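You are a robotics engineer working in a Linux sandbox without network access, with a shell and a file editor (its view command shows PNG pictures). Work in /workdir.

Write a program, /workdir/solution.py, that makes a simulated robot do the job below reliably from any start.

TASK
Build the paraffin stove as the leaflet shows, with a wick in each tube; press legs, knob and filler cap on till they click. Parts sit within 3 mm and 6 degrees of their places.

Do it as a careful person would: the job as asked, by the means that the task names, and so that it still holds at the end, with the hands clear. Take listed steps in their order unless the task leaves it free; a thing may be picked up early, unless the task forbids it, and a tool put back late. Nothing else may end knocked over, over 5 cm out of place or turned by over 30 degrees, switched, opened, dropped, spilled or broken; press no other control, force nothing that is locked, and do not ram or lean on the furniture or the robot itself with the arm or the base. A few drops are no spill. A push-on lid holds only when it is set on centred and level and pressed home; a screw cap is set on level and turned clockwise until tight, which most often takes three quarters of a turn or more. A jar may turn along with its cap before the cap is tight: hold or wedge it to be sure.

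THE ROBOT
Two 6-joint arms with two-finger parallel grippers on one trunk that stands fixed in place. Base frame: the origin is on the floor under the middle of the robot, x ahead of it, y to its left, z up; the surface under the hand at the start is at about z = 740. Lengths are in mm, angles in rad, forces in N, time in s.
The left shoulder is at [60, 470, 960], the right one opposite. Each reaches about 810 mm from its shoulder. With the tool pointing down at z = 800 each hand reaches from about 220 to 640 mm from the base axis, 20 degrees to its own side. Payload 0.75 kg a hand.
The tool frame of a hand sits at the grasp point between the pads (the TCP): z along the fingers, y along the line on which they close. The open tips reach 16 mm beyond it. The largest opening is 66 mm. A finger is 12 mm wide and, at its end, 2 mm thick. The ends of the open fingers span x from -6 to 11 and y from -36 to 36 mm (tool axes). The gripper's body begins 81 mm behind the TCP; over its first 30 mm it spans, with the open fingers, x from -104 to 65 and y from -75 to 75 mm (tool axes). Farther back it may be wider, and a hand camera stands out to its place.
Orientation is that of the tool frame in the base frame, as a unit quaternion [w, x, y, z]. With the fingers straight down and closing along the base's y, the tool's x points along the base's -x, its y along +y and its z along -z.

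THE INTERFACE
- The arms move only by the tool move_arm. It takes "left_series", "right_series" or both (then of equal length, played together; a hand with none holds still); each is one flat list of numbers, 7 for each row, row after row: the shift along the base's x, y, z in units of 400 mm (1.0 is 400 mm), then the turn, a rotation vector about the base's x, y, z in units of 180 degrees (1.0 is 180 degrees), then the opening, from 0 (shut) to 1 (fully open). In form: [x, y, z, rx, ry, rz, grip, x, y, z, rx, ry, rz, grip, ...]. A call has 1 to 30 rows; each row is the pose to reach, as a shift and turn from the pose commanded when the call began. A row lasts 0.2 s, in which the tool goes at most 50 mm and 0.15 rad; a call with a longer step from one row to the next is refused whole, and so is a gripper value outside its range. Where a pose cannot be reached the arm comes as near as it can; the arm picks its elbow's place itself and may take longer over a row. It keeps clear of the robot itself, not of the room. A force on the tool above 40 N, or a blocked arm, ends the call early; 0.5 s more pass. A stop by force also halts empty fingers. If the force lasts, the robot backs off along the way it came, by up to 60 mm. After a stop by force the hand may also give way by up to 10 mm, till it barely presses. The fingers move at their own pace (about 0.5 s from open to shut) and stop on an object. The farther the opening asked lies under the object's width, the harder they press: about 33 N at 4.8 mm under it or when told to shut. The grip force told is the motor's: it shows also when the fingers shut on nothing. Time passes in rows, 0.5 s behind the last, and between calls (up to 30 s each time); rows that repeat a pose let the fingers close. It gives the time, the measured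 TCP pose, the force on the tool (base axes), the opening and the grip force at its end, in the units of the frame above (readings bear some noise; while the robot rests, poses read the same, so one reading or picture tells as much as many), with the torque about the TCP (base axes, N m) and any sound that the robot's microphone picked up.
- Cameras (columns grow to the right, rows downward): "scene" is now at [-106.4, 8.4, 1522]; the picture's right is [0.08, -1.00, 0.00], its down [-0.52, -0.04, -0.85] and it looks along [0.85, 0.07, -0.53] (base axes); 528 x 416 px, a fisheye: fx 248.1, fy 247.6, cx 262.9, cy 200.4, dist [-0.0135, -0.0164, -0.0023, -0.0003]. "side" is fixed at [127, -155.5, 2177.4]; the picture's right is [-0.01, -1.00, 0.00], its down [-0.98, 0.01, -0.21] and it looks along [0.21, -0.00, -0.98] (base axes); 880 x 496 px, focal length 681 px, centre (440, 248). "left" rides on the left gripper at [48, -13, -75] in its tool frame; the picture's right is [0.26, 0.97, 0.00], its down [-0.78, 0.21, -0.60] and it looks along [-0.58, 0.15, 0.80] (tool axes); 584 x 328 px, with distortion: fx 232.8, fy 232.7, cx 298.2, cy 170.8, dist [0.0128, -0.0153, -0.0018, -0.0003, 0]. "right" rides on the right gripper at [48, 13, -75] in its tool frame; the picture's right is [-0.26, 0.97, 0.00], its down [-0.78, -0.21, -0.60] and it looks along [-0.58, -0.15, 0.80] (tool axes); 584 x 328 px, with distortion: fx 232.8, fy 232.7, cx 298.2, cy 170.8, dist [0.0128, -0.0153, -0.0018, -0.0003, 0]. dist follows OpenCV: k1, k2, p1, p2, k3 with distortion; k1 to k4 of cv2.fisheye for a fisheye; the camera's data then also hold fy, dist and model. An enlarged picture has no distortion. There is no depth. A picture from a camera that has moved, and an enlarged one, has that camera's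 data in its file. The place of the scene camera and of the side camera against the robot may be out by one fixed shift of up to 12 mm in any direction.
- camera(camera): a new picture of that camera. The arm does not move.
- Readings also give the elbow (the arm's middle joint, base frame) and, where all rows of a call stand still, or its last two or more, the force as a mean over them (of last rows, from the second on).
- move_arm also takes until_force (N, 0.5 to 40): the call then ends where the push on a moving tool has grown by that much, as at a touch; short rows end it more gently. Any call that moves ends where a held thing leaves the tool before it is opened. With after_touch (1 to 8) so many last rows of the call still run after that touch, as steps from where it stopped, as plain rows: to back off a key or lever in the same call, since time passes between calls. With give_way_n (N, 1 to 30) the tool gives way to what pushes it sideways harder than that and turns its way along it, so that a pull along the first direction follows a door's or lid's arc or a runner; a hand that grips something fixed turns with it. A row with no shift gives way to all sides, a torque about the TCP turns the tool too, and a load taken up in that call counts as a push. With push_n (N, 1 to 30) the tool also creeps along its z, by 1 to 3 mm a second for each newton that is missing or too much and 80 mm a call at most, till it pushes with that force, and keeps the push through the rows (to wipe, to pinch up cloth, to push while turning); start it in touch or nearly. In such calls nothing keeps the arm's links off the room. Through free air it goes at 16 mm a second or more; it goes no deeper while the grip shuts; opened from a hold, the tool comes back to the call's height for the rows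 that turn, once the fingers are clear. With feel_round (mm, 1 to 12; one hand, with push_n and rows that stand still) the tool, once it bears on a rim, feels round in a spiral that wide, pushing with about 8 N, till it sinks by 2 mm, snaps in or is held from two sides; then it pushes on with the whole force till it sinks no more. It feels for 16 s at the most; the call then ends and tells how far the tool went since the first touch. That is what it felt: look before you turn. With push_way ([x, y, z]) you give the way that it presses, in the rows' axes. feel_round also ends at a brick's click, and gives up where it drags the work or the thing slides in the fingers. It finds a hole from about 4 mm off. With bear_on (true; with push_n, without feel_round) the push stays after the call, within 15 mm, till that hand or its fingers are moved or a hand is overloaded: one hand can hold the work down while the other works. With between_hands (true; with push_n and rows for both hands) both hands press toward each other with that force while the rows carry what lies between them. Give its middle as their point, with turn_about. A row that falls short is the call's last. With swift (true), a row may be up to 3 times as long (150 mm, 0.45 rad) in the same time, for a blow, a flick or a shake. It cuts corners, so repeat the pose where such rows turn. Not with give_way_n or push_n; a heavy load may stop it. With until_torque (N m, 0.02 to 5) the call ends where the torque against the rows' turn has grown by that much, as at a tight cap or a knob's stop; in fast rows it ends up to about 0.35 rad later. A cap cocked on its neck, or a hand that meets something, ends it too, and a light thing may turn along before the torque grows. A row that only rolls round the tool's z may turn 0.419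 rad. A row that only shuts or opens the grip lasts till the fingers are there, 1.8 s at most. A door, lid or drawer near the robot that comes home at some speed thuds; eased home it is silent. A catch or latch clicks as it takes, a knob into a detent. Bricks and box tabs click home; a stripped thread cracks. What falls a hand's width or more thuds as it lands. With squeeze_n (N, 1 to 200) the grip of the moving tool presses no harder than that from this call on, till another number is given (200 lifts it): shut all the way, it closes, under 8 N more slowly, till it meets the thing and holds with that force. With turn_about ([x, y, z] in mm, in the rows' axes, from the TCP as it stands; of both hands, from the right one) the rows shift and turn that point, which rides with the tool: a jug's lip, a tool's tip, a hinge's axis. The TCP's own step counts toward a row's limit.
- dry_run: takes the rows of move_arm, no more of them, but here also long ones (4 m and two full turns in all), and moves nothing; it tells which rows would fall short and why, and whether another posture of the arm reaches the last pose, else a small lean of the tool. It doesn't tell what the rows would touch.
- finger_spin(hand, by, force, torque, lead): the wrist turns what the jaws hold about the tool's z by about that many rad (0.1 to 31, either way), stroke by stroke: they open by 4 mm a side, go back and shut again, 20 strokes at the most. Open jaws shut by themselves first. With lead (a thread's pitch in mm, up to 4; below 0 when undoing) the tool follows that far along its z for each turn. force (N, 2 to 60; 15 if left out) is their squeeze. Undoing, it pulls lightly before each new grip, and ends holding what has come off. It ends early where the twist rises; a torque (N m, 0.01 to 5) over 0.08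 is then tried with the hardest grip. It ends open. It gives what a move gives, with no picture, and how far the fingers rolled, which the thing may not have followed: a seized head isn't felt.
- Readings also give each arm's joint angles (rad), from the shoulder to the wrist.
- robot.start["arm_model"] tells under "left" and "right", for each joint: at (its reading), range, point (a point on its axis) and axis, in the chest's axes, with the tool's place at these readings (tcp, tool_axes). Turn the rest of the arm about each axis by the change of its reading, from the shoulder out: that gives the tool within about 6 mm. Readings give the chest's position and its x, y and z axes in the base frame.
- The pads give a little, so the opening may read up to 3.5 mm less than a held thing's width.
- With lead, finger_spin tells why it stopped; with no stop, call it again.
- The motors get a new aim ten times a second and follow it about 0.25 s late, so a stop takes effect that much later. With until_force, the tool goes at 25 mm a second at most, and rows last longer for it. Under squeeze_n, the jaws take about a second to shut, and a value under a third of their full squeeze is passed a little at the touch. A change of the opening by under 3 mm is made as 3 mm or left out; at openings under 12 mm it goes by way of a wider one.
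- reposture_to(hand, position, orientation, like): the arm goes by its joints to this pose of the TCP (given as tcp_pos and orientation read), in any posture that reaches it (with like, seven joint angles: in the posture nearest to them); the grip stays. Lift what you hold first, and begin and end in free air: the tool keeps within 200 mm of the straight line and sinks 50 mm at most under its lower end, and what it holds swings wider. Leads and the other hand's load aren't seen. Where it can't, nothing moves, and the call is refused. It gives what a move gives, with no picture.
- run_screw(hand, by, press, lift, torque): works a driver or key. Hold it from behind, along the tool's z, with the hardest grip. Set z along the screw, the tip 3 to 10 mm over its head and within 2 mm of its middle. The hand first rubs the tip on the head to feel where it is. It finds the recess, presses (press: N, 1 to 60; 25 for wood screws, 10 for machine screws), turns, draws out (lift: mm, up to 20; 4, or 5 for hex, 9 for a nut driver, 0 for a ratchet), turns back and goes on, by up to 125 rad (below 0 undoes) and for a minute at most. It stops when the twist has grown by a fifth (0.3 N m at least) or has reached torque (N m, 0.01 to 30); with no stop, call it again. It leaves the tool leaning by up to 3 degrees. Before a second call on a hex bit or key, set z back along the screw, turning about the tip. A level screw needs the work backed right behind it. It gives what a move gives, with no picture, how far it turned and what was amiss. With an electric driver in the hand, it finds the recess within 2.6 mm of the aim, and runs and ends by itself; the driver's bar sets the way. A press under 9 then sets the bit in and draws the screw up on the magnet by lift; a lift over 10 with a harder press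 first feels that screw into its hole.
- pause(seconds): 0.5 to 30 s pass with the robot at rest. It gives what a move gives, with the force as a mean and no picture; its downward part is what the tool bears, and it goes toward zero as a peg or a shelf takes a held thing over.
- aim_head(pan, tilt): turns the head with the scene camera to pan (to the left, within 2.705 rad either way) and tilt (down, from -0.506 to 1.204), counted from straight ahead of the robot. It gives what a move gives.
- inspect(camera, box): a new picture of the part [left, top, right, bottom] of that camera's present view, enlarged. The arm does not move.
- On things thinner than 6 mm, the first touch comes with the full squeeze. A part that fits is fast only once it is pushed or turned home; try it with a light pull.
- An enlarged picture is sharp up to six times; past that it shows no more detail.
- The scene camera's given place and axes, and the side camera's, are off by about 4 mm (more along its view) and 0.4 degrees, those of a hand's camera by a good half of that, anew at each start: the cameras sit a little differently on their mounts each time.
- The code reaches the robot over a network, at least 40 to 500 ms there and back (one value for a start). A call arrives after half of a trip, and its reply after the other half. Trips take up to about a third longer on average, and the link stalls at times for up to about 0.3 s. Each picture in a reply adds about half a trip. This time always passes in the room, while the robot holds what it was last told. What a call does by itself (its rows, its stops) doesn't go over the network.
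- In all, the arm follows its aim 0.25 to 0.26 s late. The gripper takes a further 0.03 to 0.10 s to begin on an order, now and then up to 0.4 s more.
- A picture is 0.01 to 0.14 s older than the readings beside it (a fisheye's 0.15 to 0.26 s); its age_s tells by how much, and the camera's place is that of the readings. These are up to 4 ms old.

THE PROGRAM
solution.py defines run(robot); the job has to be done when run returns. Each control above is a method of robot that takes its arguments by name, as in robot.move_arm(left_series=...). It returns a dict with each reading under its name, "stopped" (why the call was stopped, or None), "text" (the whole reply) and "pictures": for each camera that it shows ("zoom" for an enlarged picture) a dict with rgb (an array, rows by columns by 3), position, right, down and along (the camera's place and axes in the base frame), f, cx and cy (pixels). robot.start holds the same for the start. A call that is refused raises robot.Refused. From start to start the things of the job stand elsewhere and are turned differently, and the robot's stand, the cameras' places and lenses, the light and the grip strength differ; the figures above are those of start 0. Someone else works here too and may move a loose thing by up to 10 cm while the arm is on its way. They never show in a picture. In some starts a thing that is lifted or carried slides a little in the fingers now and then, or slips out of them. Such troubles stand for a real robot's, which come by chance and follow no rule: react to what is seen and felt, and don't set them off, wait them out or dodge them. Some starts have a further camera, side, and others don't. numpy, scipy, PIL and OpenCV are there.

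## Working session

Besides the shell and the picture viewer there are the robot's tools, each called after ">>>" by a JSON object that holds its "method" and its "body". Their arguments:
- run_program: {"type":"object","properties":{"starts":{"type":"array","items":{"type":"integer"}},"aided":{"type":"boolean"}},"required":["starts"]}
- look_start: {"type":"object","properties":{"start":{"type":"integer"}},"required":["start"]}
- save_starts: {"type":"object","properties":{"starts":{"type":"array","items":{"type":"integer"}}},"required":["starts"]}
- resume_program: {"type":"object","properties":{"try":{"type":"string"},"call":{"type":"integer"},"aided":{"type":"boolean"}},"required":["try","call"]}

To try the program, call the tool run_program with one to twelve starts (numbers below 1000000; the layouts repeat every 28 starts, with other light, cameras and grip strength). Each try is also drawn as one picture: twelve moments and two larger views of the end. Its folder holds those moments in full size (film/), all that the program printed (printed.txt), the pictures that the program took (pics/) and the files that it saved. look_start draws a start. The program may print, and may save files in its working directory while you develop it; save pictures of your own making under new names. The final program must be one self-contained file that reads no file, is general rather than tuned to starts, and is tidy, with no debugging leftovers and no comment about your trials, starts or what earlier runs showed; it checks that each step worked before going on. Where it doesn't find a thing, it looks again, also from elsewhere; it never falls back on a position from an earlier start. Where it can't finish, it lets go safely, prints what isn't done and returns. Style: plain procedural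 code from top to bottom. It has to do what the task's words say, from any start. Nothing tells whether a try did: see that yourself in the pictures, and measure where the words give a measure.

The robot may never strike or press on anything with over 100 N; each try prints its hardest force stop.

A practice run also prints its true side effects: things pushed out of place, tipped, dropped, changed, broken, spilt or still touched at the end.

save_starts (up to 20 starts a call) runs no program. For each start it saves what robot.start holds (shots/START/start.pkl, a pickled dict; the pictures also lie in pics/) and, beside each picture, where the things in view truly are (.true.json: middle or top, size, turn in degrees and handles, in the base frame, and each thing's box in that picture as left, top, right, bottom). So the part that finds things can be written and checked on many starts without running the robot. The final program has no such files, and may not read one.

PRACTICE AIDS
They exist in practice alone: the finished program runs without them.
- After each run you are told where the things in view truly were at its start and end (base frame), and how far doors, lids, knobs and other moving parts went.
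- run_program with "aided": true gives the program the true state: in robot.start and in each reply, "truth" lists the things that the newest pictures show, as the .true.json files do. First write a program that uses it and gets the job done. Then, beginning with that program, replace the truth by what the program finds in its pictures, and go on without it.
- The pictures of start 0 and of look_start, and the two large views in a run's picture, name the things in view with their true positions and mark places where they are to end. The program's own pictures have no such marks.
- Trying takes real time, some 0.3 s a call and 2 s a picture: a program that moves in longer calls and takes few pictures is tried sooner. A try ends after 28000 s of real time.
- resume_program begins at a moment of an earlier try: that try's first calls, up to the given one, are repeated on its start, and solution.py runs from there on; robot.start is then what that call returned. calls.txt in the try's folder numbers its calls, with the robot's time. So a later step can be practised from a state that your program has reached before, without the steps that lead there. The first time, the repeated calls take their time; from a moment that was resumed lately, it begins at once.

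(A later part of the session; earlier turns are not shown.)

View /workdir/runs/004_start0/leaf.png

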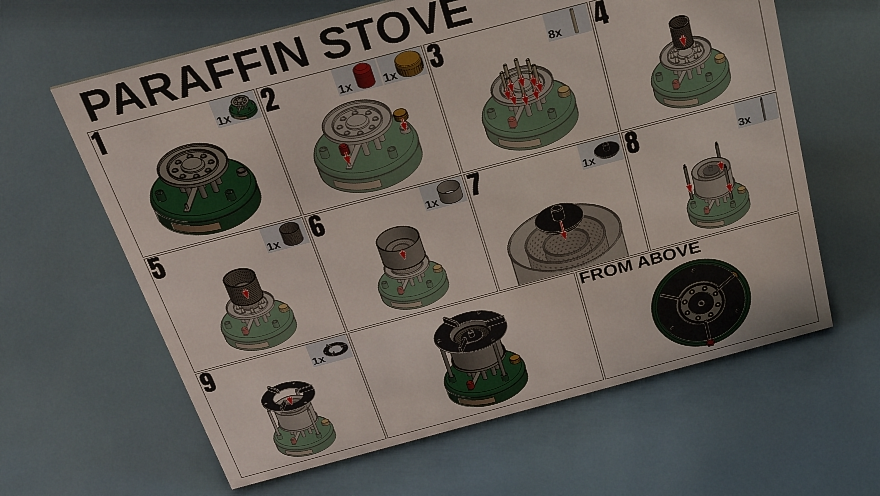

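View /workdir/runs/004_start0/leaf1.png

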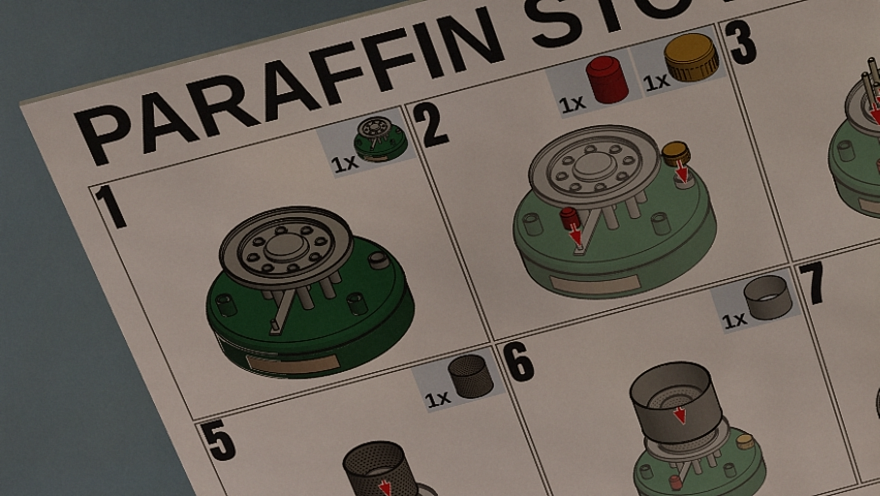

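View /workdir/runs/004_start0/leaf4.png

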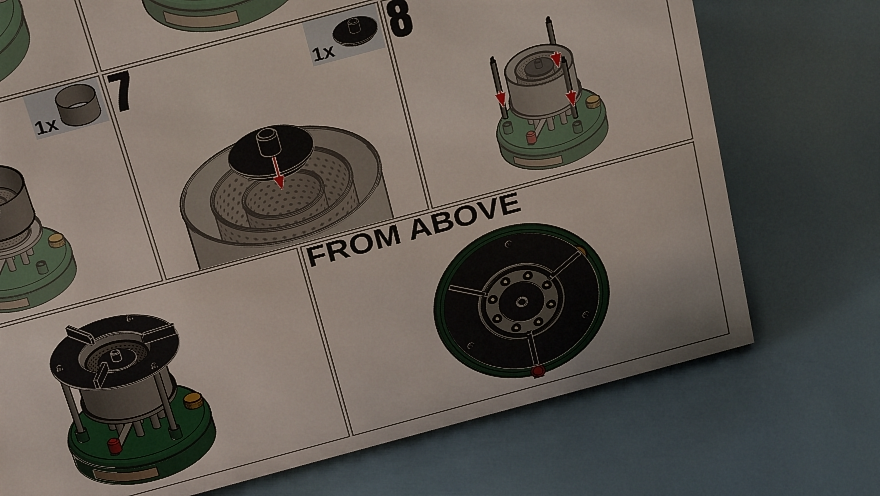

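View /workdir/runs/004_start0/leaf3.png

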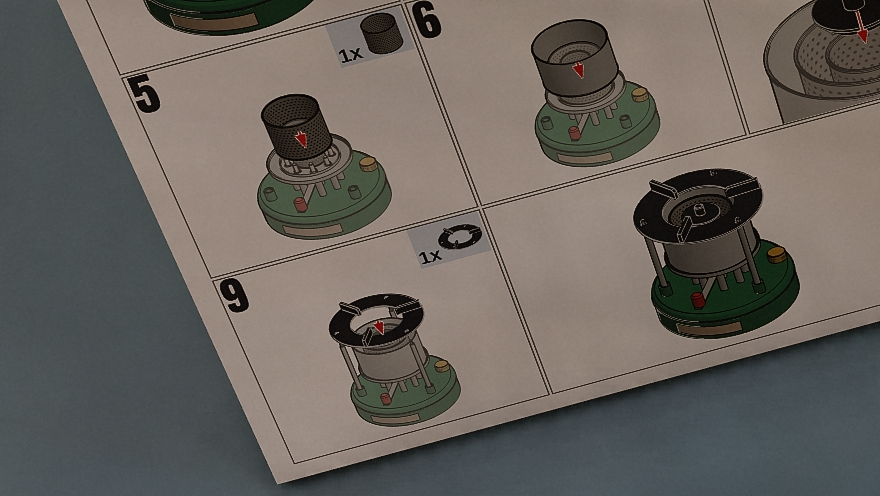

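View /workdir/runs/004_start0/tank.png

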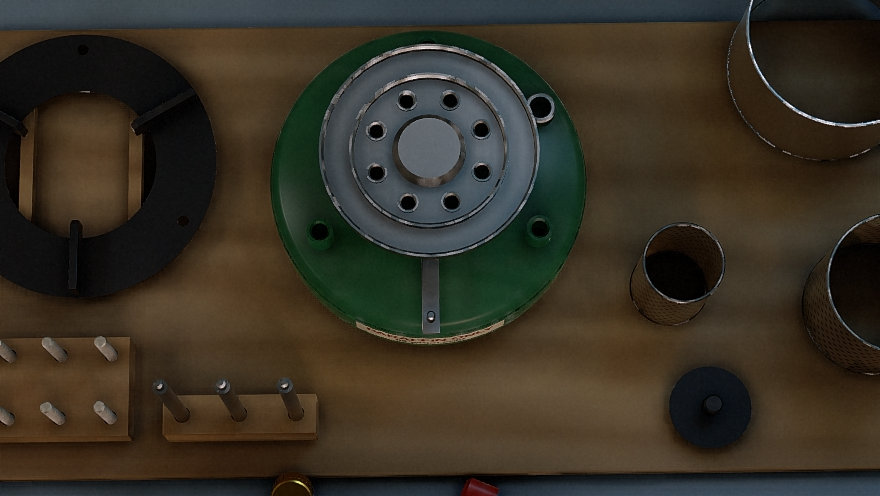

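View /workdir/runs/004_start0/stank.png

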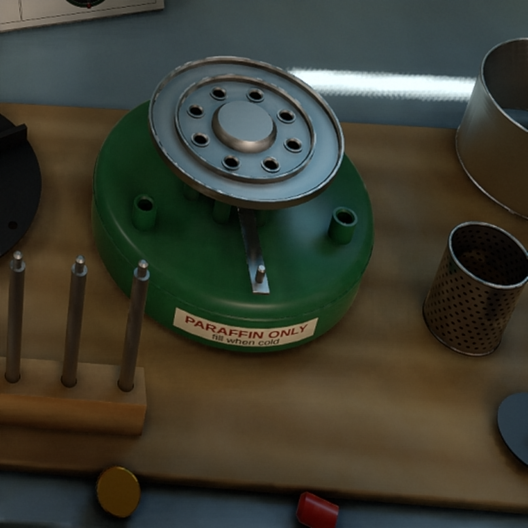

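View /workdir/runs/004_start0/sleft.png

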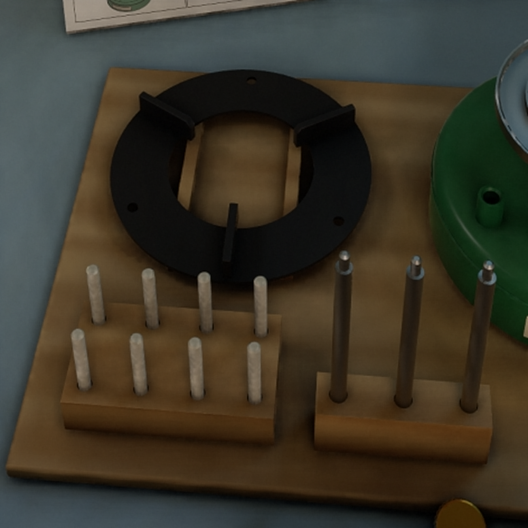

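View /workdir/runs/004_start0/sright.png

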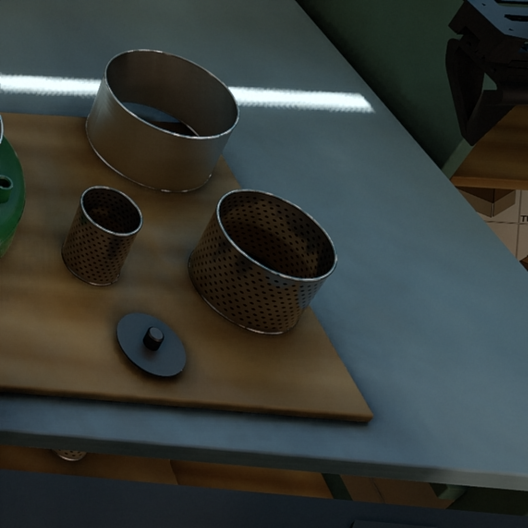

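View /workdir/runs/004_start0/film.png

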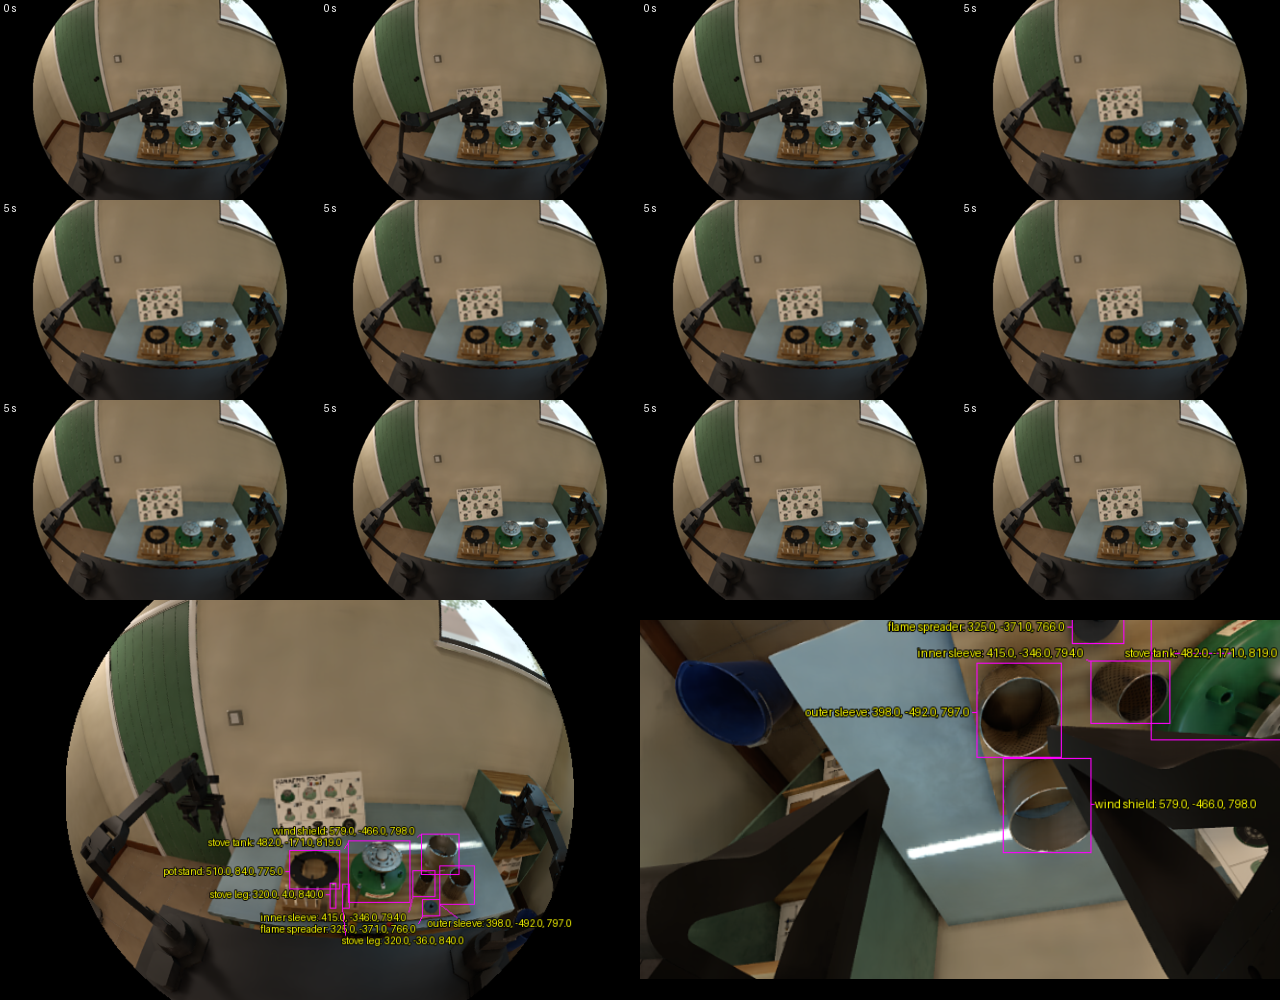

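```bash
cd /workdir; cat > t_stats.py <<'EOF'
import json,glob,pickle,numpy as np
np.set_printoptions(precision=1,suppress=True,linewidth=200)
for s in range(28):
    T={}
    for f in glob.glob(f'shots/{s}/pics/*.true.json'):
        for t in json.load(open(f))['things']:
            T[(t['name'],tuple(t['centre']))]=t
    st=pickle.load(open(f'shots/{s}/start.pkl','rb'))
    tank=[t for t in T.values() if t['name']=='stove tank'][0]
    c=np.array(tank['centre']); a=np.radians(tank['yaw']+90)
    R=np.array([[np.cos(a),np.sin(a)],[-np.sin(a),np.cos(a)]])
    print(s,'tank',tank['centre'],tank['yaw'],tank['size'],tank['foot_top_z'],list(st['pictures']), st['pictures']['scene']['position'], st['pictures'].get('side',{}).get('position'))
    out=''
    for (n,_),t in sorted(T.items()):
        if n=='stove tank':continue
        p=R@(np.array(t['centre'])-c)[:2]
        if 'wick' in n and out.count('wick')>0: continue
        out+=f" {n.split()[0] if 'wick' not in n else 'wick'}({p[0]:.0f},{p[1]:.0f},y{t['yaw']-tank['yaw']:.0f},t{t['tilt']})"
        if n.split()[0] not in ('glass','inner','outer','wind','flame','pot','stove'): out+=str(t)
    print('    ',out)
EOF
python3 t_stats.py
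```

```text
0 tank [482.0, -171.0, 819.0] -90.0 [224.0, 230.0, 135.0] [752.0, 887.0] ['scene', 'right', 'left', 'side'] [-106.4    8.4 1522. ] [ 127.  -155.5 2177.4]
      flame(-157,-200,y0,t0) wick(-162,227,y0,t0) inner(-67,-175,y0,t0) outer(-84,-321,y183,t0) pot(28,255,y0,t0) stove(-162,135,y0,t0) stove(-162,175,y0,t0) wind(97,-295,y188,t0)
1 tank [532.0, 6.0, 819.0] -91.0 [224.0, 230.0, 135.0] [752.0, 887.0] ['scene', 'right', 'left', 'side'] [-113.8    2.6 1504. ] [ 590.4  -12.7 1893.8]
      flame(-157,-200,y0,t0) wick(-162,227,y0,t0) inner(-67,-175,y0,t0) outer(-77,-341,y98,t0) pot(29,255,y0,t0) stove(-161,135,y0,t0) stove(-162,175,y0,t0) wind(134,-256,y63,t0)
2 tank [482.0, -109.0, 819.0] -92.0 [224.0, 230.0, 135.0] [752.0, 887.0] ['scene', 'right', 'left', 'side'] [-108.4   -4.7 1515.8] [ 197.8 -228.2 1888.4]
      flame(-155,-202,y0,t0) wick(-163,225,y0,t0) inner(-65,-175,y0,t0) outer(-60,-399,y-35,t11) pot(26,255,y0,t0) stove(-163,133,y0,t0) stove(-163,173,y0,t0) wind(60,-229,y0,t0)
3 tank [483.0, -113.0, 819.0] -89.0 [224.0, 230.0, 135.0] [752.0, 887.0] ['scene', 'right', 'left', 'side'] [-125.8  -34.4 1495.9] [  58.   -94.5 1891.5]
      flame(-185,-216,y54,t0) wick(-160,336,y0,t0) inner(-68,-175,y0,t0) outer(-134,-394,y67,t13) pot(29,255,y0,t0) stove(-162,136,y0,t0) stove(-161,176,y0,t0) wind(102,-295,y236,t0)
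4 tank [486.0, -56.0, 819.0] -92.0 [224.0, 230.0, 135.0] [752.0, 887.0] ['scene', 'right', 'left', 'side'] [-142.9  -26.3 1474.4] [ 793.4 -455.8 2169.8]
      flame(-156,-202,y0,t0) wick(-164,225,y0,t0) inner(-66,-175,y0,t0) outer(-119,-393,y207,t13) pot(26,255,y0,t0) stove(-163,133,y0,t0) stove(-163,173,y0,t0) wind(94,-234,y134,t0)
5 tank [484.0, 55.0, 819.0] -90.0 [224.0, 230.0, 135.0] [752.0, 887.0] ['scene', 'right', 'left', 'side'] [-131.8    9.4 1480.6] [ 514.6   49.7 1825.8]
      flame(-158,-198,y0,t0) wick(-160,229,y0,t0) inner(-68,-174,y0,t0) outer(-60,-275,y-89,t0) pot(31,255,y0,t0) stove(-161,137,y0,t0) stove(-160,177,y0,t0) wind(93,-269,y261,t0)
6 tank [490.0, -55.0, 819.0] -91.0 [224.0, 230.0, 135.0] [752.0, 887.0] ['scene', 'right', 'left', 'side'] [-135.6    7.6 1476.7] [ 531.9 -292.9 1850.8]
      flame(-158,-200,y0,t0) wick(-163,227,y0,t0) inner(-67,-174,y0,t0) outer(-142,-369,y266,t0) pot(28,256,y0,t0) stove(-162,135,y0,t0) stove(-162,175,y0,t0) wind(92,-298,y264,t0)
7 tank [480.0, -70.0, 819.0] -90.0 [224.0, 230.0, 135.0] [752.0, 887.0] ['scene', 'right', 'left', 'side'] [-131.9  -30.3 1486.3] [ 607.8 -261.4 2239.3]
      flame(-157,-200,y0,t0) wick(-162,227,y0,t0) inner(-70,-220,y224,t0) outer(-94,-407,y52,t10) pot(28,255,y0,t0) stove(-162,135,y0,t0) stove(-162,175,y0,t0) wind(88,-268,y245,t0)
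8 tank [490.0, 28.0, 819.0] -91.0 [224.0, 230.0, 135.0] [752.0, 887.0] ['scene', 'right', 'left', 'side'] [-126.7  -17.8 1487.8] [  13.3  -94.6 2139.7]
      flame(-158,-200,y0,t0) wick(-162,227,y0,t0) inner(-63,-197,y101,t0) outer(-116,-360,y204,t0) pot(29,256,y0,t0) stove(-162,135,y0,t0) stove(-162,175,y0,t0) wind(108,-232,y85,t0)
9 tank [488.0, -34.0, 819.0] -91.0 [224.0, 230.0, 135.0] [752.0, 887.0] ['scene', 'right', 'left', 'side'] [-121.7  -26.3 1497.4] [ 795.2 -310.3 2112.6]
      flame(-156,-201,y0,t0) wick(-164,226,y0,t0) inner(-70,-212,y64,t0) outer(-116,-324,y-79,t0) pot(26,255,y0,t0) stove(-163,134,y0,t0) stove(-163,174,y0,t0) wind(91,-322,y200,t0)
10 tank [492.0, -64.0, 819.0] -91.0 [224.0, 230.0, 135.0] [752.0, 887.0] ['scene', 'right', 'left', 'side'] [-124.1    0.  1488.6] [ 521.1  -48.1 1841.8]
      flame(-192,-143,y98,t0) wick(-164,226,y0,t0) inner(-84,-190,y-33,t0) outer(-167,-324,y128,t0) pot(27,256,y0,t0) stove(-163,134,y0,t0) stove(-163,174,y0,t0) wind(85,-295,y101,t0)
11 tank [480.0, -20.0, 819.0] -90.0 [224.0, 230.0, 135.0] [752.0, 887.0] ['scene', 'right', 'left', 'side'] [-106.4   12.5 1523.3] [ 408.9 -109.8 1937.2]
      flame(-170,-199,y-78,t0) wick(-162,227,y0,t0) inner(-67,-175,y0,t0) outer(-157,-354,y-50,t0) pot(28,255,y0,t0) stove(-162,135,y0,t0) stove(-162,175,y0,t0) wind(102,-303,y-15,t0)
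12 tank [485.0, -63.0, 819.0] -89.0 [224.0, 230.0, 135.0] [752.0, 887.0] ['scene', 'right', 'left', 'side'] [-150.   -21.1 1467.8] [ 922.6  412.2 1583.1]
      flame(-200,-213,y25,t0) wick(-165,333,y0,t0) inner(-66,-176,y0,t0) outer(-51,-334,y206,t0) pot(25,255,y0,t0) stove(-164,173,y0,t0) stove(-164,133,y0,t0) wind(148,-232,y171,t10)
13 tank [534.0, -22.0, 819.0] -91.0 [224.0, 230.0, 135.0] [752.0, 887.0] ['scene', 'right', 'left', 'side'] [-105.3   -5.5 1524.7] [ 618.9 -273.6 1831.3]
      flame(-158,-200,y0,t0) wick(-161,227,y0,t0) inner(-68,-174,y0,t0) outer(-71,-318,y193,t0) pot(29,255,y0,t0) stove(-161,135,y0,t0) stove(-162,175,y0,t0) wind(156,-258,y63,t8)
14 tank [529.0, 42.0, 819.0] -89.0 [224.0, 230.0, 135.0] [752.0, 887.0] ['scene', 'right', 'left', 'side'] [-148.6   16.3 1467.8] [ 470.8  -99.5 1913.3]
      flame(-156,-201,y0,t0) wick(-164,334,y0,t0) inner(-66,-176,y0,t0) outer(-27,-379,y195,t0) pot(26,256,y0,t0) stove(-163,174,y0,t0) stove(-163,134,y0,t0) wind(152,-282,y30,t9)
15 tank [530.0, -20.0, 819.0] -90.0 [224.0, 230.0, 135.0] [752.0, 887.0] ['scene', 'right', 'left', 'side'] [-115.9   12.9 1502.1] [ 725.9   51.1 1852.8]
      flame(-157,-200,y0,t0) wick(-162,227,y0,t0) inner(-67,-175,y0,t0) outer(-40,-358,y266,t0) pot(28,255,y0,t0) stove(-162,135,y0,t0) stove(-162,175,y0,t0) wind(135,-245,y219,t0)
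16 tank [522.0, -55.0, 819.0] -91.0 [224.0, 230.0, 135.0] [752.0, 887.0] ['scene', 'right', 'left', 'side'] [-115.7  -17.  1503.4] [ 149.2 -425.2 2166.1]
      flame(-157,-201,y0,t0) wick(-163,226,y0,t0) inner(-67,-175,y0,t0) outer(-135,-344,y113,t0) pot(27,256,y0,t0) stove(-162,134,y0,t0) stove(-163,174,y0,t0) wind(83,-283,y-57,t0)
17 tank [485.0, -71.0, 819.0] -92.0 [224.0, 230.0, 135.0] [752.0, 887.0] ['scene', 'right', 'left', 'side'] [-128.6  -48.9 1502.5] [ 488.  -174.1 1827.9]
      flame(-155,-202,y0,t0) wick(-164,225,y0,t0) inner(-65,-175,y0,t0) outer(-140,-315,y109,t0) pot(26,255,y0,t0) stove(-163,133,y0,t0) stove(-163,173,y0,t0) wind(134,-249,y190,t0)
18 tank [542.0, 42.0, 819.0] -91.0 [224.0, 230.0, 135.0] [752.0, 887.0] ['scene', 'right', 'left', 'side'] [-141.8    4.2 1471.3] [  50.5  245.4 2169.7]
      flame(-157,-201,y0,t0) wick(-163,226,y0,t0) inner(-30,-208,y264,t0) outer(-151,-332,y92,t0) pot(28,255,y0,t0) stove(-162,134,y0,t0) stove(-162,174,y0,t0) wind(107,-239,y-3,t0)
19 tank [480.0, 45.0, 819.0] -89.0 [224.0, 230.0, 135.0] [752.0, 887.0] ['scene', 'right', 'left', 'side'] [-118.2   -2.5 1496.9] [ 186.8   57.6 1892.6]
      flame(-192,-217,y266,t0) wick(-164,334,y0,t0) inner(-66,-176,y0,t0) outer(-75,-276,y95,t0) pot(26,256,y0,t0) stove(-163,174,y0,t0) stove(-163,134,y0,t0) wind(124,-292,y-70,t0)
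20 tank [530.0, -20.0, 819.0] -90.0 [224.0, 230.0, 135.0] [752.0, 887.0] ['scene', 'right', 'left', 'side'] [-145.7    4.9 1468.4] [ 806.3 -229.8 1865.5]
      flame(-139,-202,y90,t0) wick(-162,227,y0,t0) inner(-199,20,y98,t0) outer(-54,-407,y105,t10) pot(28,255,y0,t0) stove(-162,135,y0,t0) stove(-162,175,y0,t0) wind(127,-248,y69,t0)
21 tank [489.0, 35.0, 819.0] -90.0 [224.0, 230.0, 135.0] [752.0, 887.0] ['scene', 'right', 'left', 'side'] [-110.    18.2 1515.9] [ 340.5  -60.8 1938.9]
      flame(-211,-192,y41,t26) wick(-162,227,y0,t0) inner(-83,-191,y248,t0) outer(-108,-349,y-83,t0) pot(28,255,y0,t0) stove(-162,95,y0,t0) stove(-162,135,y0,t0) stove(-162,175,y0,t0) wind(116,-241,y-58,t0)
22 tank [490.0, -99.0, 819.0] -90.0 [224.0, 230.0, 135.0] [752.0, 887.0] ['scene', 'right', 'left', 'side'] [-112.8  -16.4 1508.7] [ 686.9 -520.4 2129.8]
      flame(-156,-201,y0,t0) wick(-165,334,y0,t0) inner(-66,-176,y0,t0) outer(-91,-408,y225,t10) pot(26,255,y0,t0) stove(-164,174,y0,t0) stove(-163,134,y0,t0) wind(70,-265,y-85,t0)
23 tank [480.0, 28.0, 819.0] -92.0 [224.0, 230.0, 135.0] [752.0, 887.0] ['scene', 'right', 'left', 'side'] [-115.1   12.7 1503.3] [  84.2 -209.9 1863. ]
      flame(-157,-200,y0,t0) wick(-162,227,y0,t0) inner(-68,-174,y0,t0) outer(-72,-368,y272,t0) pot(28,255,y0,t0) stove(-162,135,y0,t0) stove(-162,175,y0,t0) wind(134,-236,y200,t0)
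24 tank [528.0, -2.0, 819.0] -92.0 [224.0, 230.0, 135.0] [752.0, 887.0] ['scene', 'right', 'left', 'side'] [-115.2  -18.2 1504.6] [ 134.6 -125.1 1757.9]
      flame(-200,-132,y219,t0) wick(-163,226,y0,t0) inner(-66,-175,y0,t0) outer(-85,-305,y0,t0) pot(27,255,y0,t0) stove(-162,134,y0,t0) stove(-162,174,y0,t0) wind(100,-255,y11,t0)
25 tank [494.0, -71.0, 819.0] -91.0 [224.0, 230.0, 135.0] [752.0, 887.0] ['scene', 'right', 'left', 'side'] [-140.2   -9.1 1472.9] [ -25.6 -140.3 2129.4]
      flame(-156,-201,y0,t0) wick(-163,226,y0,t0) inner(-26,-201,y241,t0) outer(-114,-355,y-34,t0) pot(27,256,y0,t0) stove(-162,134,y0,t0) stove(-163,174,y0,t0) wind(130,-285,y-23,t0)
26 tank [530.0, -20.0, 819.0] -90.0 [224.0, 230.0, 135.0] [752.0, 887.0] ['scene', 'right', 'left', 'side'] [-138.2  -11.9 1475. ] [ 811.2  -11.2 1889.5]
      flame(-211,-259,y-4,t27) wick(-162,227,y0,t0) inner(-67,-175,y0,t0) outer(-169,-378,y179,t11) pot(28,255,y0,t0) stove(-162,135,y0,t0) stove(-162,175,y0,t0) wind(123,-265,y218,t0)
27 tank [486.0, 44.0, 819.0] -91.0 [224.0, 230.0, 135.0] [752.0, 887.0] ['scene', 'right', 'left', 'side'] [-151.2   24.  1467.8] [ 423.6 -112.8 2236.8]
      flame(-158,-199,y0,t0) wick(-161,228,y0,t0) inner(-68,-174,y0,t0) outer(-97,-363,y-85,t0) pot(30,256,y0,t0) stove(-161,136,y0,t0) stove(-161,176,y0,t0) wind(118,-254,y30,t0)
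```

```bash
cd /workdir; cat > t_mont.py <<'EOF'
import json,glob,pickle,numpy as np,cv2
ims=[]
for s in range(28):
    st=pickle.load(open(f'shots/{s}/start.pkl','rb'))
    p=st['pictures']['scene']
    tank=[t for t in json.load(open(f'shots/{s}/pics/000_scene.true.json'))['things'] if t['name']=='stove tank'][0]
    b=tank['box']; cx=(b[0]+b[2])//2; cy=(b[1]+b[3])//2
    im=cv2.getRectSubPix(p['rgb'][:,:,::-1].copy(),(240,130),(cx,cy-5))
    im=cv2.resize(im,None,fx=2,fy=2,interpolation=cv2.INTER_CUBIC)
    cv2.putText(im,str(s),(5,20),0,0.7,(0,255,255),2)
    ims.append(im)
for k in range(2):
    sub=ims[k*14:(k+1)*14]+[ims[0]*0]
    cv2.imwrite(f'pics/m{k}.png',np.vstack([np.hstack(sub[i*3:i*3+3]) for i in range(5)]))
EOF
python3 t_mont.py
```

```text
(no output)
```

View /workdir/pics/m0.png

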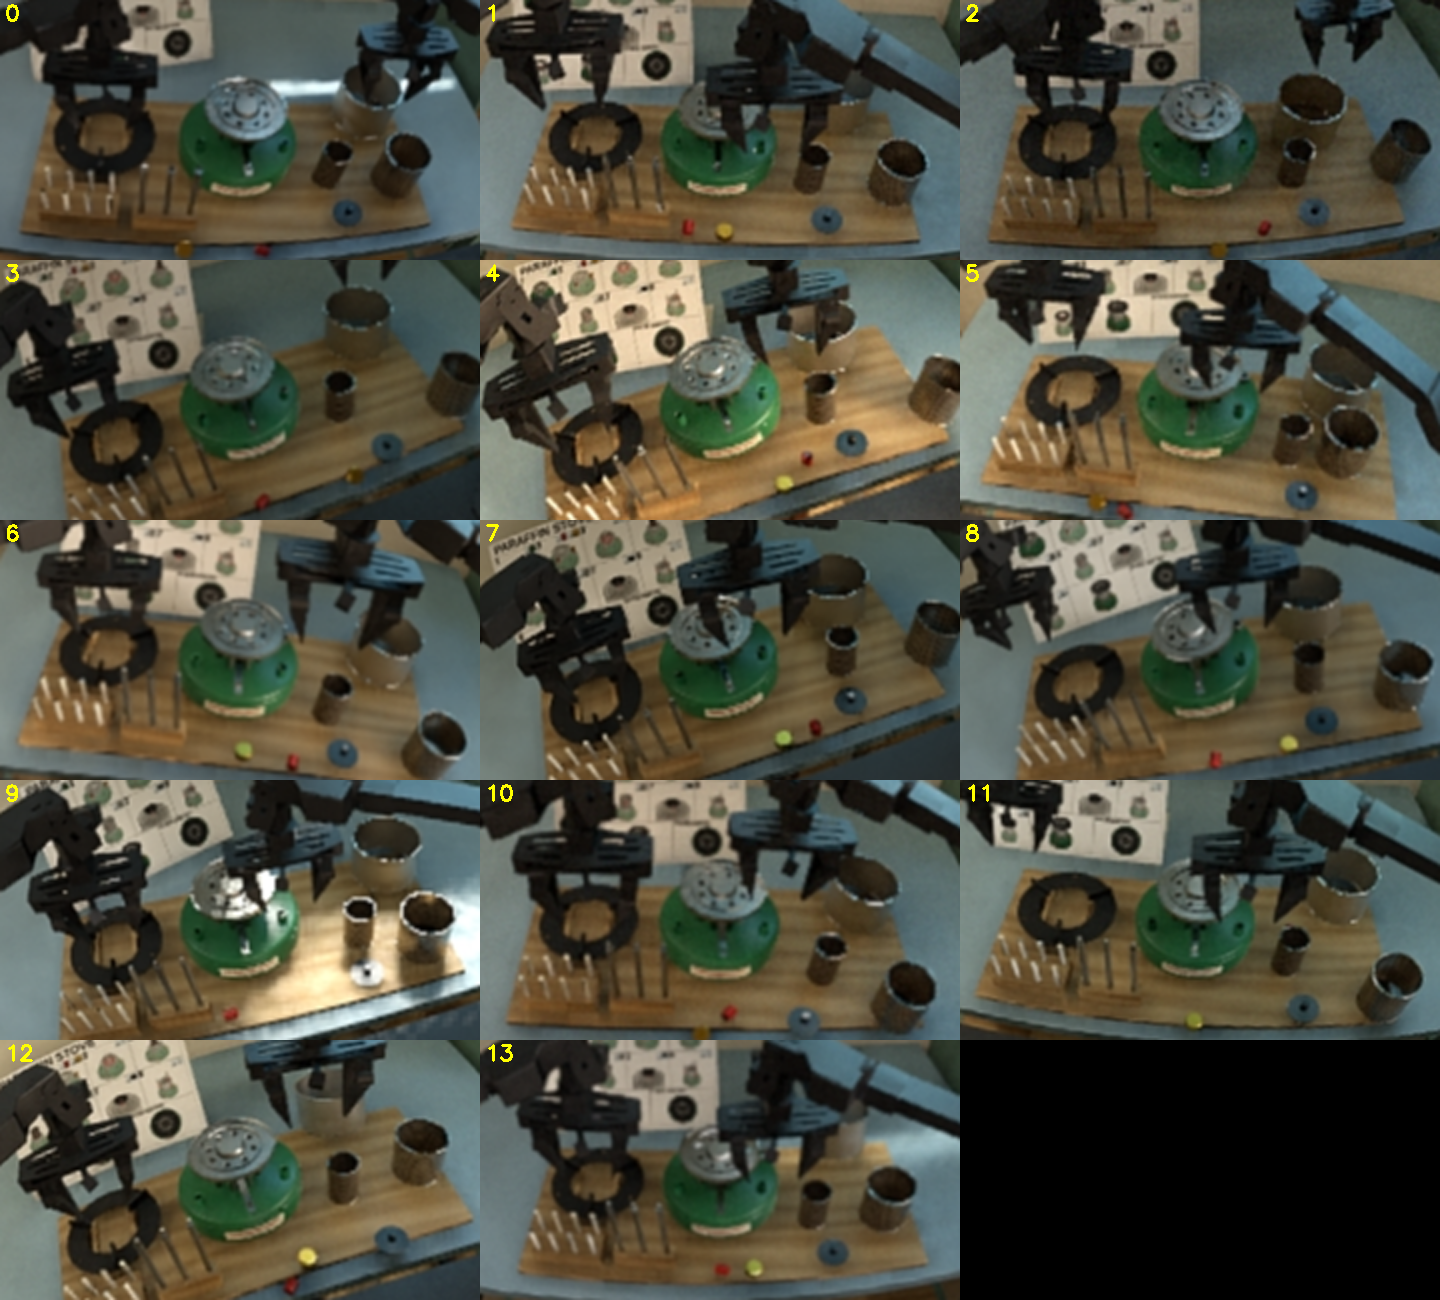

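View /workdir/pics/m1.png

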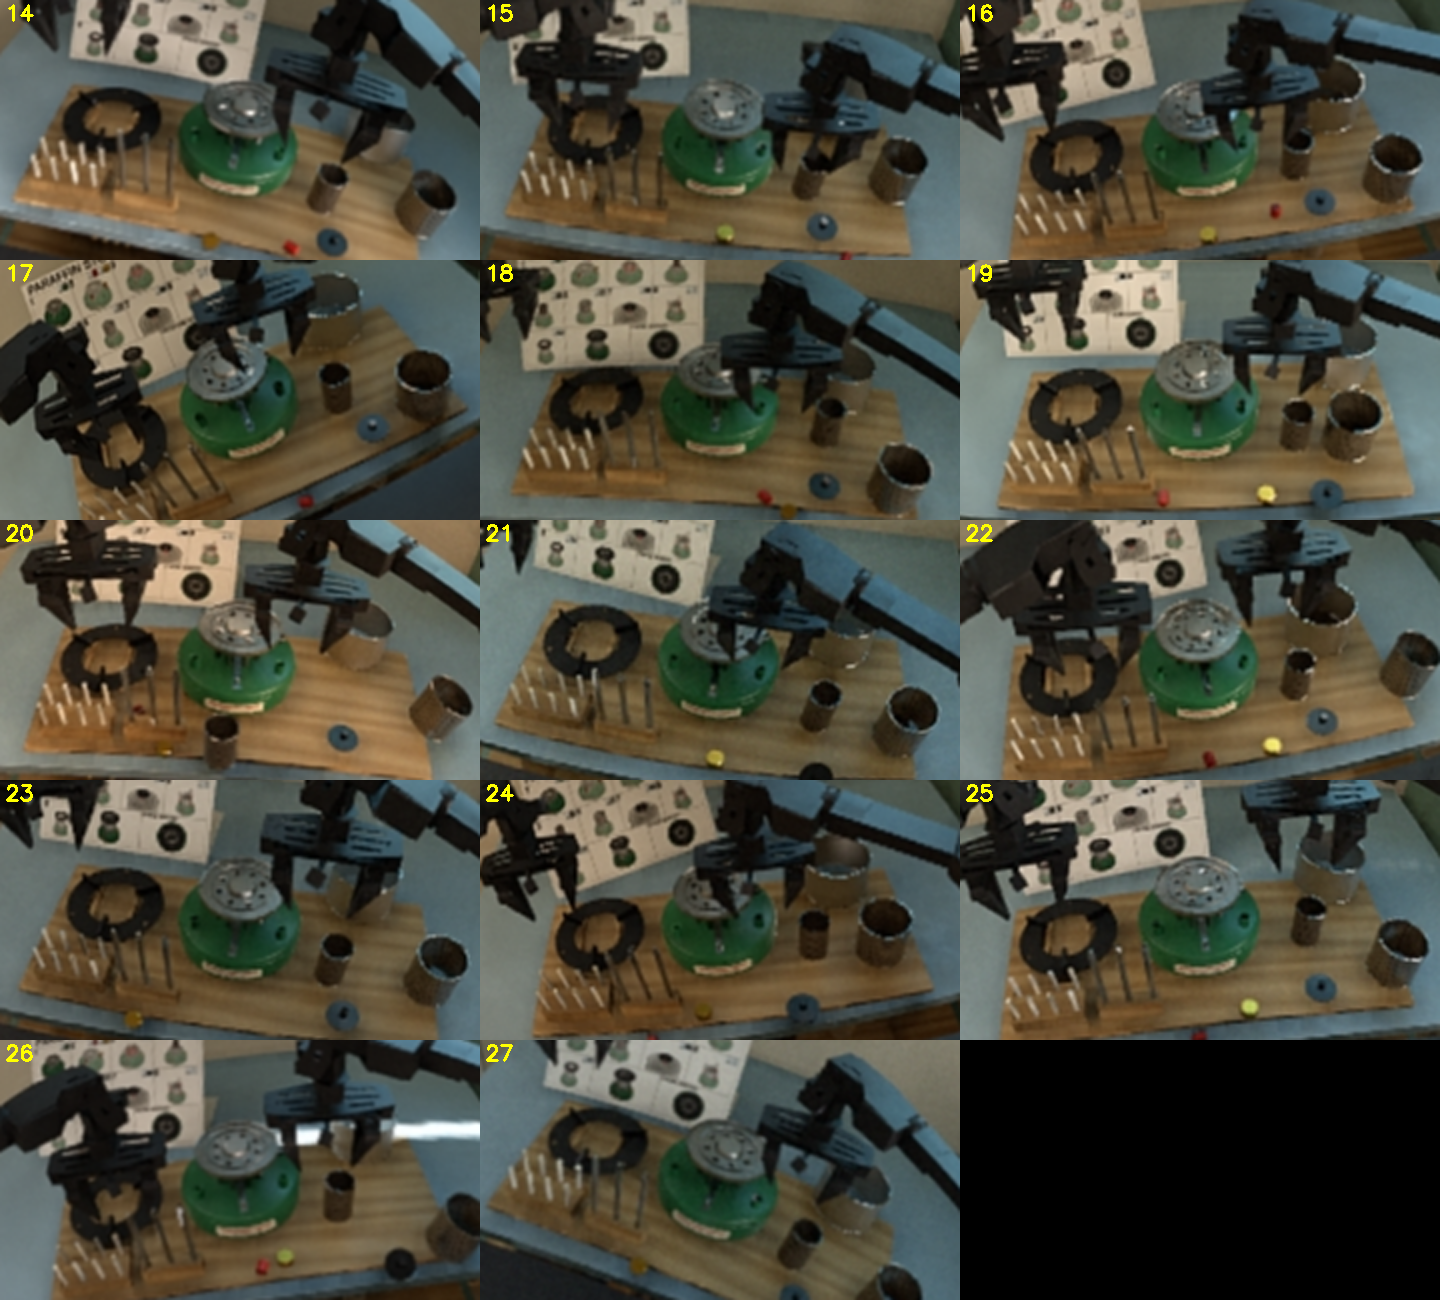

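```bash
cd /workdir; cat > solution.py <<'EOF'
import numpy as np, cv2, pickle
from scipy.spatial.transform import Rotation as Rot

def save(name, p):
    cv2.imwrite(name + '.png', p['rgb'][:, :, ::-1])

def proj(p, X):
    d = np.array(X, float) - p['position']
    c = np.array([d @ p['right'], d @ p['down'], d @ p['along']])
    r = np.hypot(c[0], c[1]); th = np.arctan2(r, c[2]); k = p['dist']
    td = th * (1 + k[0]*th**2 + k[1]*th**4 + k[2]*th**6 + k[3]*th**8)
    return np.array([p['cx'] + p['f'] * td * c[0] / r, p['cy'] + p['fy'] * td * c[1] / r])

def run(robot):
    s = robot.start
    tr = s['truth']
    if isinstance(tr, dict): tr = tr['things']
    tank = np.array([t for t in tr if t['name'] == 'stove tank'][0]['centre'])
    L = (np.array([300, 520, 1100]) - s['left_tcp_pos']) / 400
    R = (np.array([300, -600, 1100]) - s['right_tcp_pos']) / 400
    n = 16
    r = robot.move_arm(left_series=sum([list(L*(i+1)/n) + [0,0,0,1] for i in range(n)], []), right_series=sum([list(R*(i+1)/n) + [0,0,0,1] for i in range(n)], []))
    r = robot.aim_head(pan=float(np.arctan2(tank[1]-30, tank[0])), tilt=0.95)
    r = robot.camera(camera='scene')
    p = r['pictures']['scene']
    D = {'scene': p, 'truth': r.get('truth')}
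    seen = {}
    for i, (dx, dy) in enumerate([(-170, 110), (-170, -110), (-150, -320), (80, -280), (0, 0), (0, 250), (-140, 250)]):
        c = proj(p, [tank[0] + dx, tank[1] + dy, 770])
        r = robot.inspect(camera='scene', box=[int(c[0]-44), int(c[1]-44), int(c[0]+44), int(c[1]+44)])
        D[i] = r['pictures']['zoom']; D['t%d' % i] = r.get('truth')
        for t in r['truth']:
            if 'knob' in t['name'] or 'cap' in t['name']: seen[t['name']] = t
    for t in seen.values(): print({k: v for k, v in t.items() if k != 'box'})
    pickle.dump(D, open('survey.pkl', 'wb'))
EOF
```

```text
(no output)
```

>>> {"method": "run_program", "body": {"starts": [0,20], "aided": true}}

```text
start 0: the program ran to its end; ended at 8 s after 10 calls; force stops 0; side effects: none; picture: runs/005_start0/film.png
truly, at the start (base frame, mm): stove tank middle [482.0, -171.0, 819.0], turned -90.0 degrees; glass fibre wick middle [320.0, 164.0, 793.0], turned -90.0 degrees; glass fibre wick middle [320.0, 128.0, 793.0], turned -90.0 degrees; glass fibre wick middle [320.0, 92.0, 793.0], turned -90.0 degrees; glass fibre wick middle [320.0, 56.0, 793.0], turned -90.0 degrees; glass fibre wick middle [365.0, 164.0, 793.0], turned -90.0 degrees; glass fibre wick middle [365.0, 128.0, 793.0], turned -90.0 degrees; glass fibre wick middle [365.0, 92.0, 793.0], turned -90.0 degrees; glass fibre wick middle [365.0, 56.0, 793.0], turned -90.0 degrees; inner sleeve middle [415.0, -346.0, 794.0], turned -90.0 degrees; outer sleeve middle [398.0, -492.0, 797.0], turned 93.0 degrees; wind shield middle [579.0, -466.0, 798.0], turned 98.0 degrees; flame spreader middle [325.0, -371.0, 766.0], turned -90.0 degrees; pot stand middle [510.0, 84.0, 775.0], turned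 -90.0 degrees; stove leg middle [320.0, 4.0, 840.0], turned -90.0 degrees; stove leg middle [320.0, -36.0, 840.0], turned -90.0 degrees
truly, at the end (base frame, mm): stove tank middle [482.0, -171.0, 819.0], turned -90.0 degrees; glass fibre wick middle [320.0, 164.0, 793.0], turned -90.0 degrees; glass fibre wick middle [320.0, 128.0, 793.0], turned -90.0 degrees; glass fibre wick middle [320.0, 92.0, 793.0], turned -90.0 degrees; glass fibre wick middle [320.0, 56.0, 793.0], turned -90.0 degrees; glass fibre wick middle [365.0, 164.0, 793.0], turned -90.0 degrees; glass fibre wick middle [365.0, 128.0, 793.0], turned -90.0 degrees; glass fibre wick middle [365.0, 92.0, 793.0], turned -90.0 degrees; glass fibre wick middle [365.0, 56.0, 793.0], turned -90.0 degrees; inner sleeve middle [415.0, -346.0, 794.0], turned -90.0 degrees; outer sleeve middle [398.0, -492.0, 797.0], turned 93.0 degrees; wind shield middle [579.0, -466.0, 798.0], turned 98.0 degrees; flame spreader middle [325.0, -371.0, 766.0], turned -90.0 degrees; pot stand middle [510.0, 84.0, 775.0], turned -90.0 degrees; stove leg middle [320.0, 4.0, 840.0], turned -90.0 degrees; stove leg middle [320.0, -36.0, 840.0], turned -90.0 degrees

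start 20: the program ran to its end; ended at 8 s after 10 calls; force stops 0; side effects: none; picture: runs/005_start20/film.png
truly, at the start (base frame, mm): stove tank middle [530.0, -20.0, 819.0], turned -90.0 degrees; glass fibre wick middle [368.0, 315.0, 793.0], turned -90.0 degrees; glass fibre wick middle [368.0, 279.0, 793.0], turned -90.0 degrees; glass fibre wick middle [368.0, 243.0, 793.0], turned -90.0 degrees; glass fibre wick middle [368.0, 207.0, 793.0], turned -90.0 degrees; glass fibre wick middle [413.0, 315.0, 793.0], turned -90.0 degrees; glass fibre wick middle [413.0, 279.0, 793.0], turned -90.0 degrees; glass fibre wick middle [413.0, 243.0, 793.0], turned -90.0 degrees; glass fibre wick middle [413.0, 207.0, 793.0], turned -90.0 degrees; inner sleeve middle [331.0, 0.0, 794.0], turned 8.0 degrees; outer sleeve middle [476.0, -427.0, 793.0], turned 15.0 degrees; wind shield middle [657.0, -268.0, 798.0], turned -21.0 degrees; flame spreader middle [391.0, -222.0, 766.0], turned 0.0 degrees; pot stand middle [558.0, 235.0, 775.0], turned -90.0 degrees; stove leg middle [368.0, 155.0, 840.0], turned -90.0 degrees; stove leg middle [368.0, 115.0, 840.0], turned -90.0 degrees
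truly, at the end (base frame, mm): stove tank middle [530.0, -20.0, 819.0], turned -90.0 degrees; glass fibre wick middle [368.0, 315.0, 793.0], turned -90.0 degrees; glass fibre wick middle [368.0, 279.0, 793.0], turned -90.0 degrees; glass fibre wick middle [368.0, 243.0, 793.0], turned -90.0 degrees; glass fibre wick middle [368.0, 207.0, 793.0], turned -90.0 degrees; glass fibre wick middle [413.0, 315.0, 793.0], turned -90.0 degrees; glass fibre wick middle [413.0, 279.0, 793.0], turned -90.0 degrees; glass fibre wick middle [413.0, 243.0, 793.0], turned -90.0 degrees; glass fibre wick middle [413.0, 207.0, 793.0], turned -90.0 degrees; inner sleeve middle [331.0, 0.0, 794.0], turned 8.0 degrees; outer sleeve middle [476.0, -427.0, 793.0], turned 15.0 degrees; wind shield middle [657.0, -268.0, 798.0], turned -21.0 degrees; flame spreader middle [391.0, -222.0, 766.0], turned 0.0 degrees; pot stand middle [558.0, 235.0, 775.0], turned -90.0 degrees; stove leg middle [368.0, 155.0, 840.0], turned -90.0 degrees; stove leg middle [368.0, 115.0, 840.0], turned -90.0 degrees
```

```bash
cd /workdir; cat > t_surv.py <<'EOF'
import pickle,sys,numpy as np,cv2
rows=[]
for d in sys.argv[1:]:
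    D=pickle.load(open(d+'/survey.pkl','rb'))
    print([t['name'] for t in D['t0']])
    rows.append(np.hstack([D[i]['rgb'][:,:,::-1] for i in (0,1,2)]))
cv2.imwrite('pics/a.png',np.vstack(rows))
EOF
python3 t_surv.py runs/005_start0 runs/005_start20
```

```text
['stove tank', 'glass fibre wick', 'glass fibre wick', 'glass fibre wick', 'glass fibre wick', 'glass fibre wick', 'glass fibre wick', 'glass fibre wick', 'glass fibre wick', 'inner sleeve', 'outer sleeve', 'wind shield', 'flame spreader', 'pot stand', 'stove leg', 'stove leg']
['stove tank', 'glass fibre wick', 'glass fibre wick', 'glass fibre wick', 'glass fibre wick', 'glass fibre wick', 'glass fibre wick', 'glass fibre wick', 'glass fibre wick', 'inner sleeve', 'outer sleeve', 'wind shield', 'flame spreader', 'pot stand', 'stove leg', 'stove leg']
```

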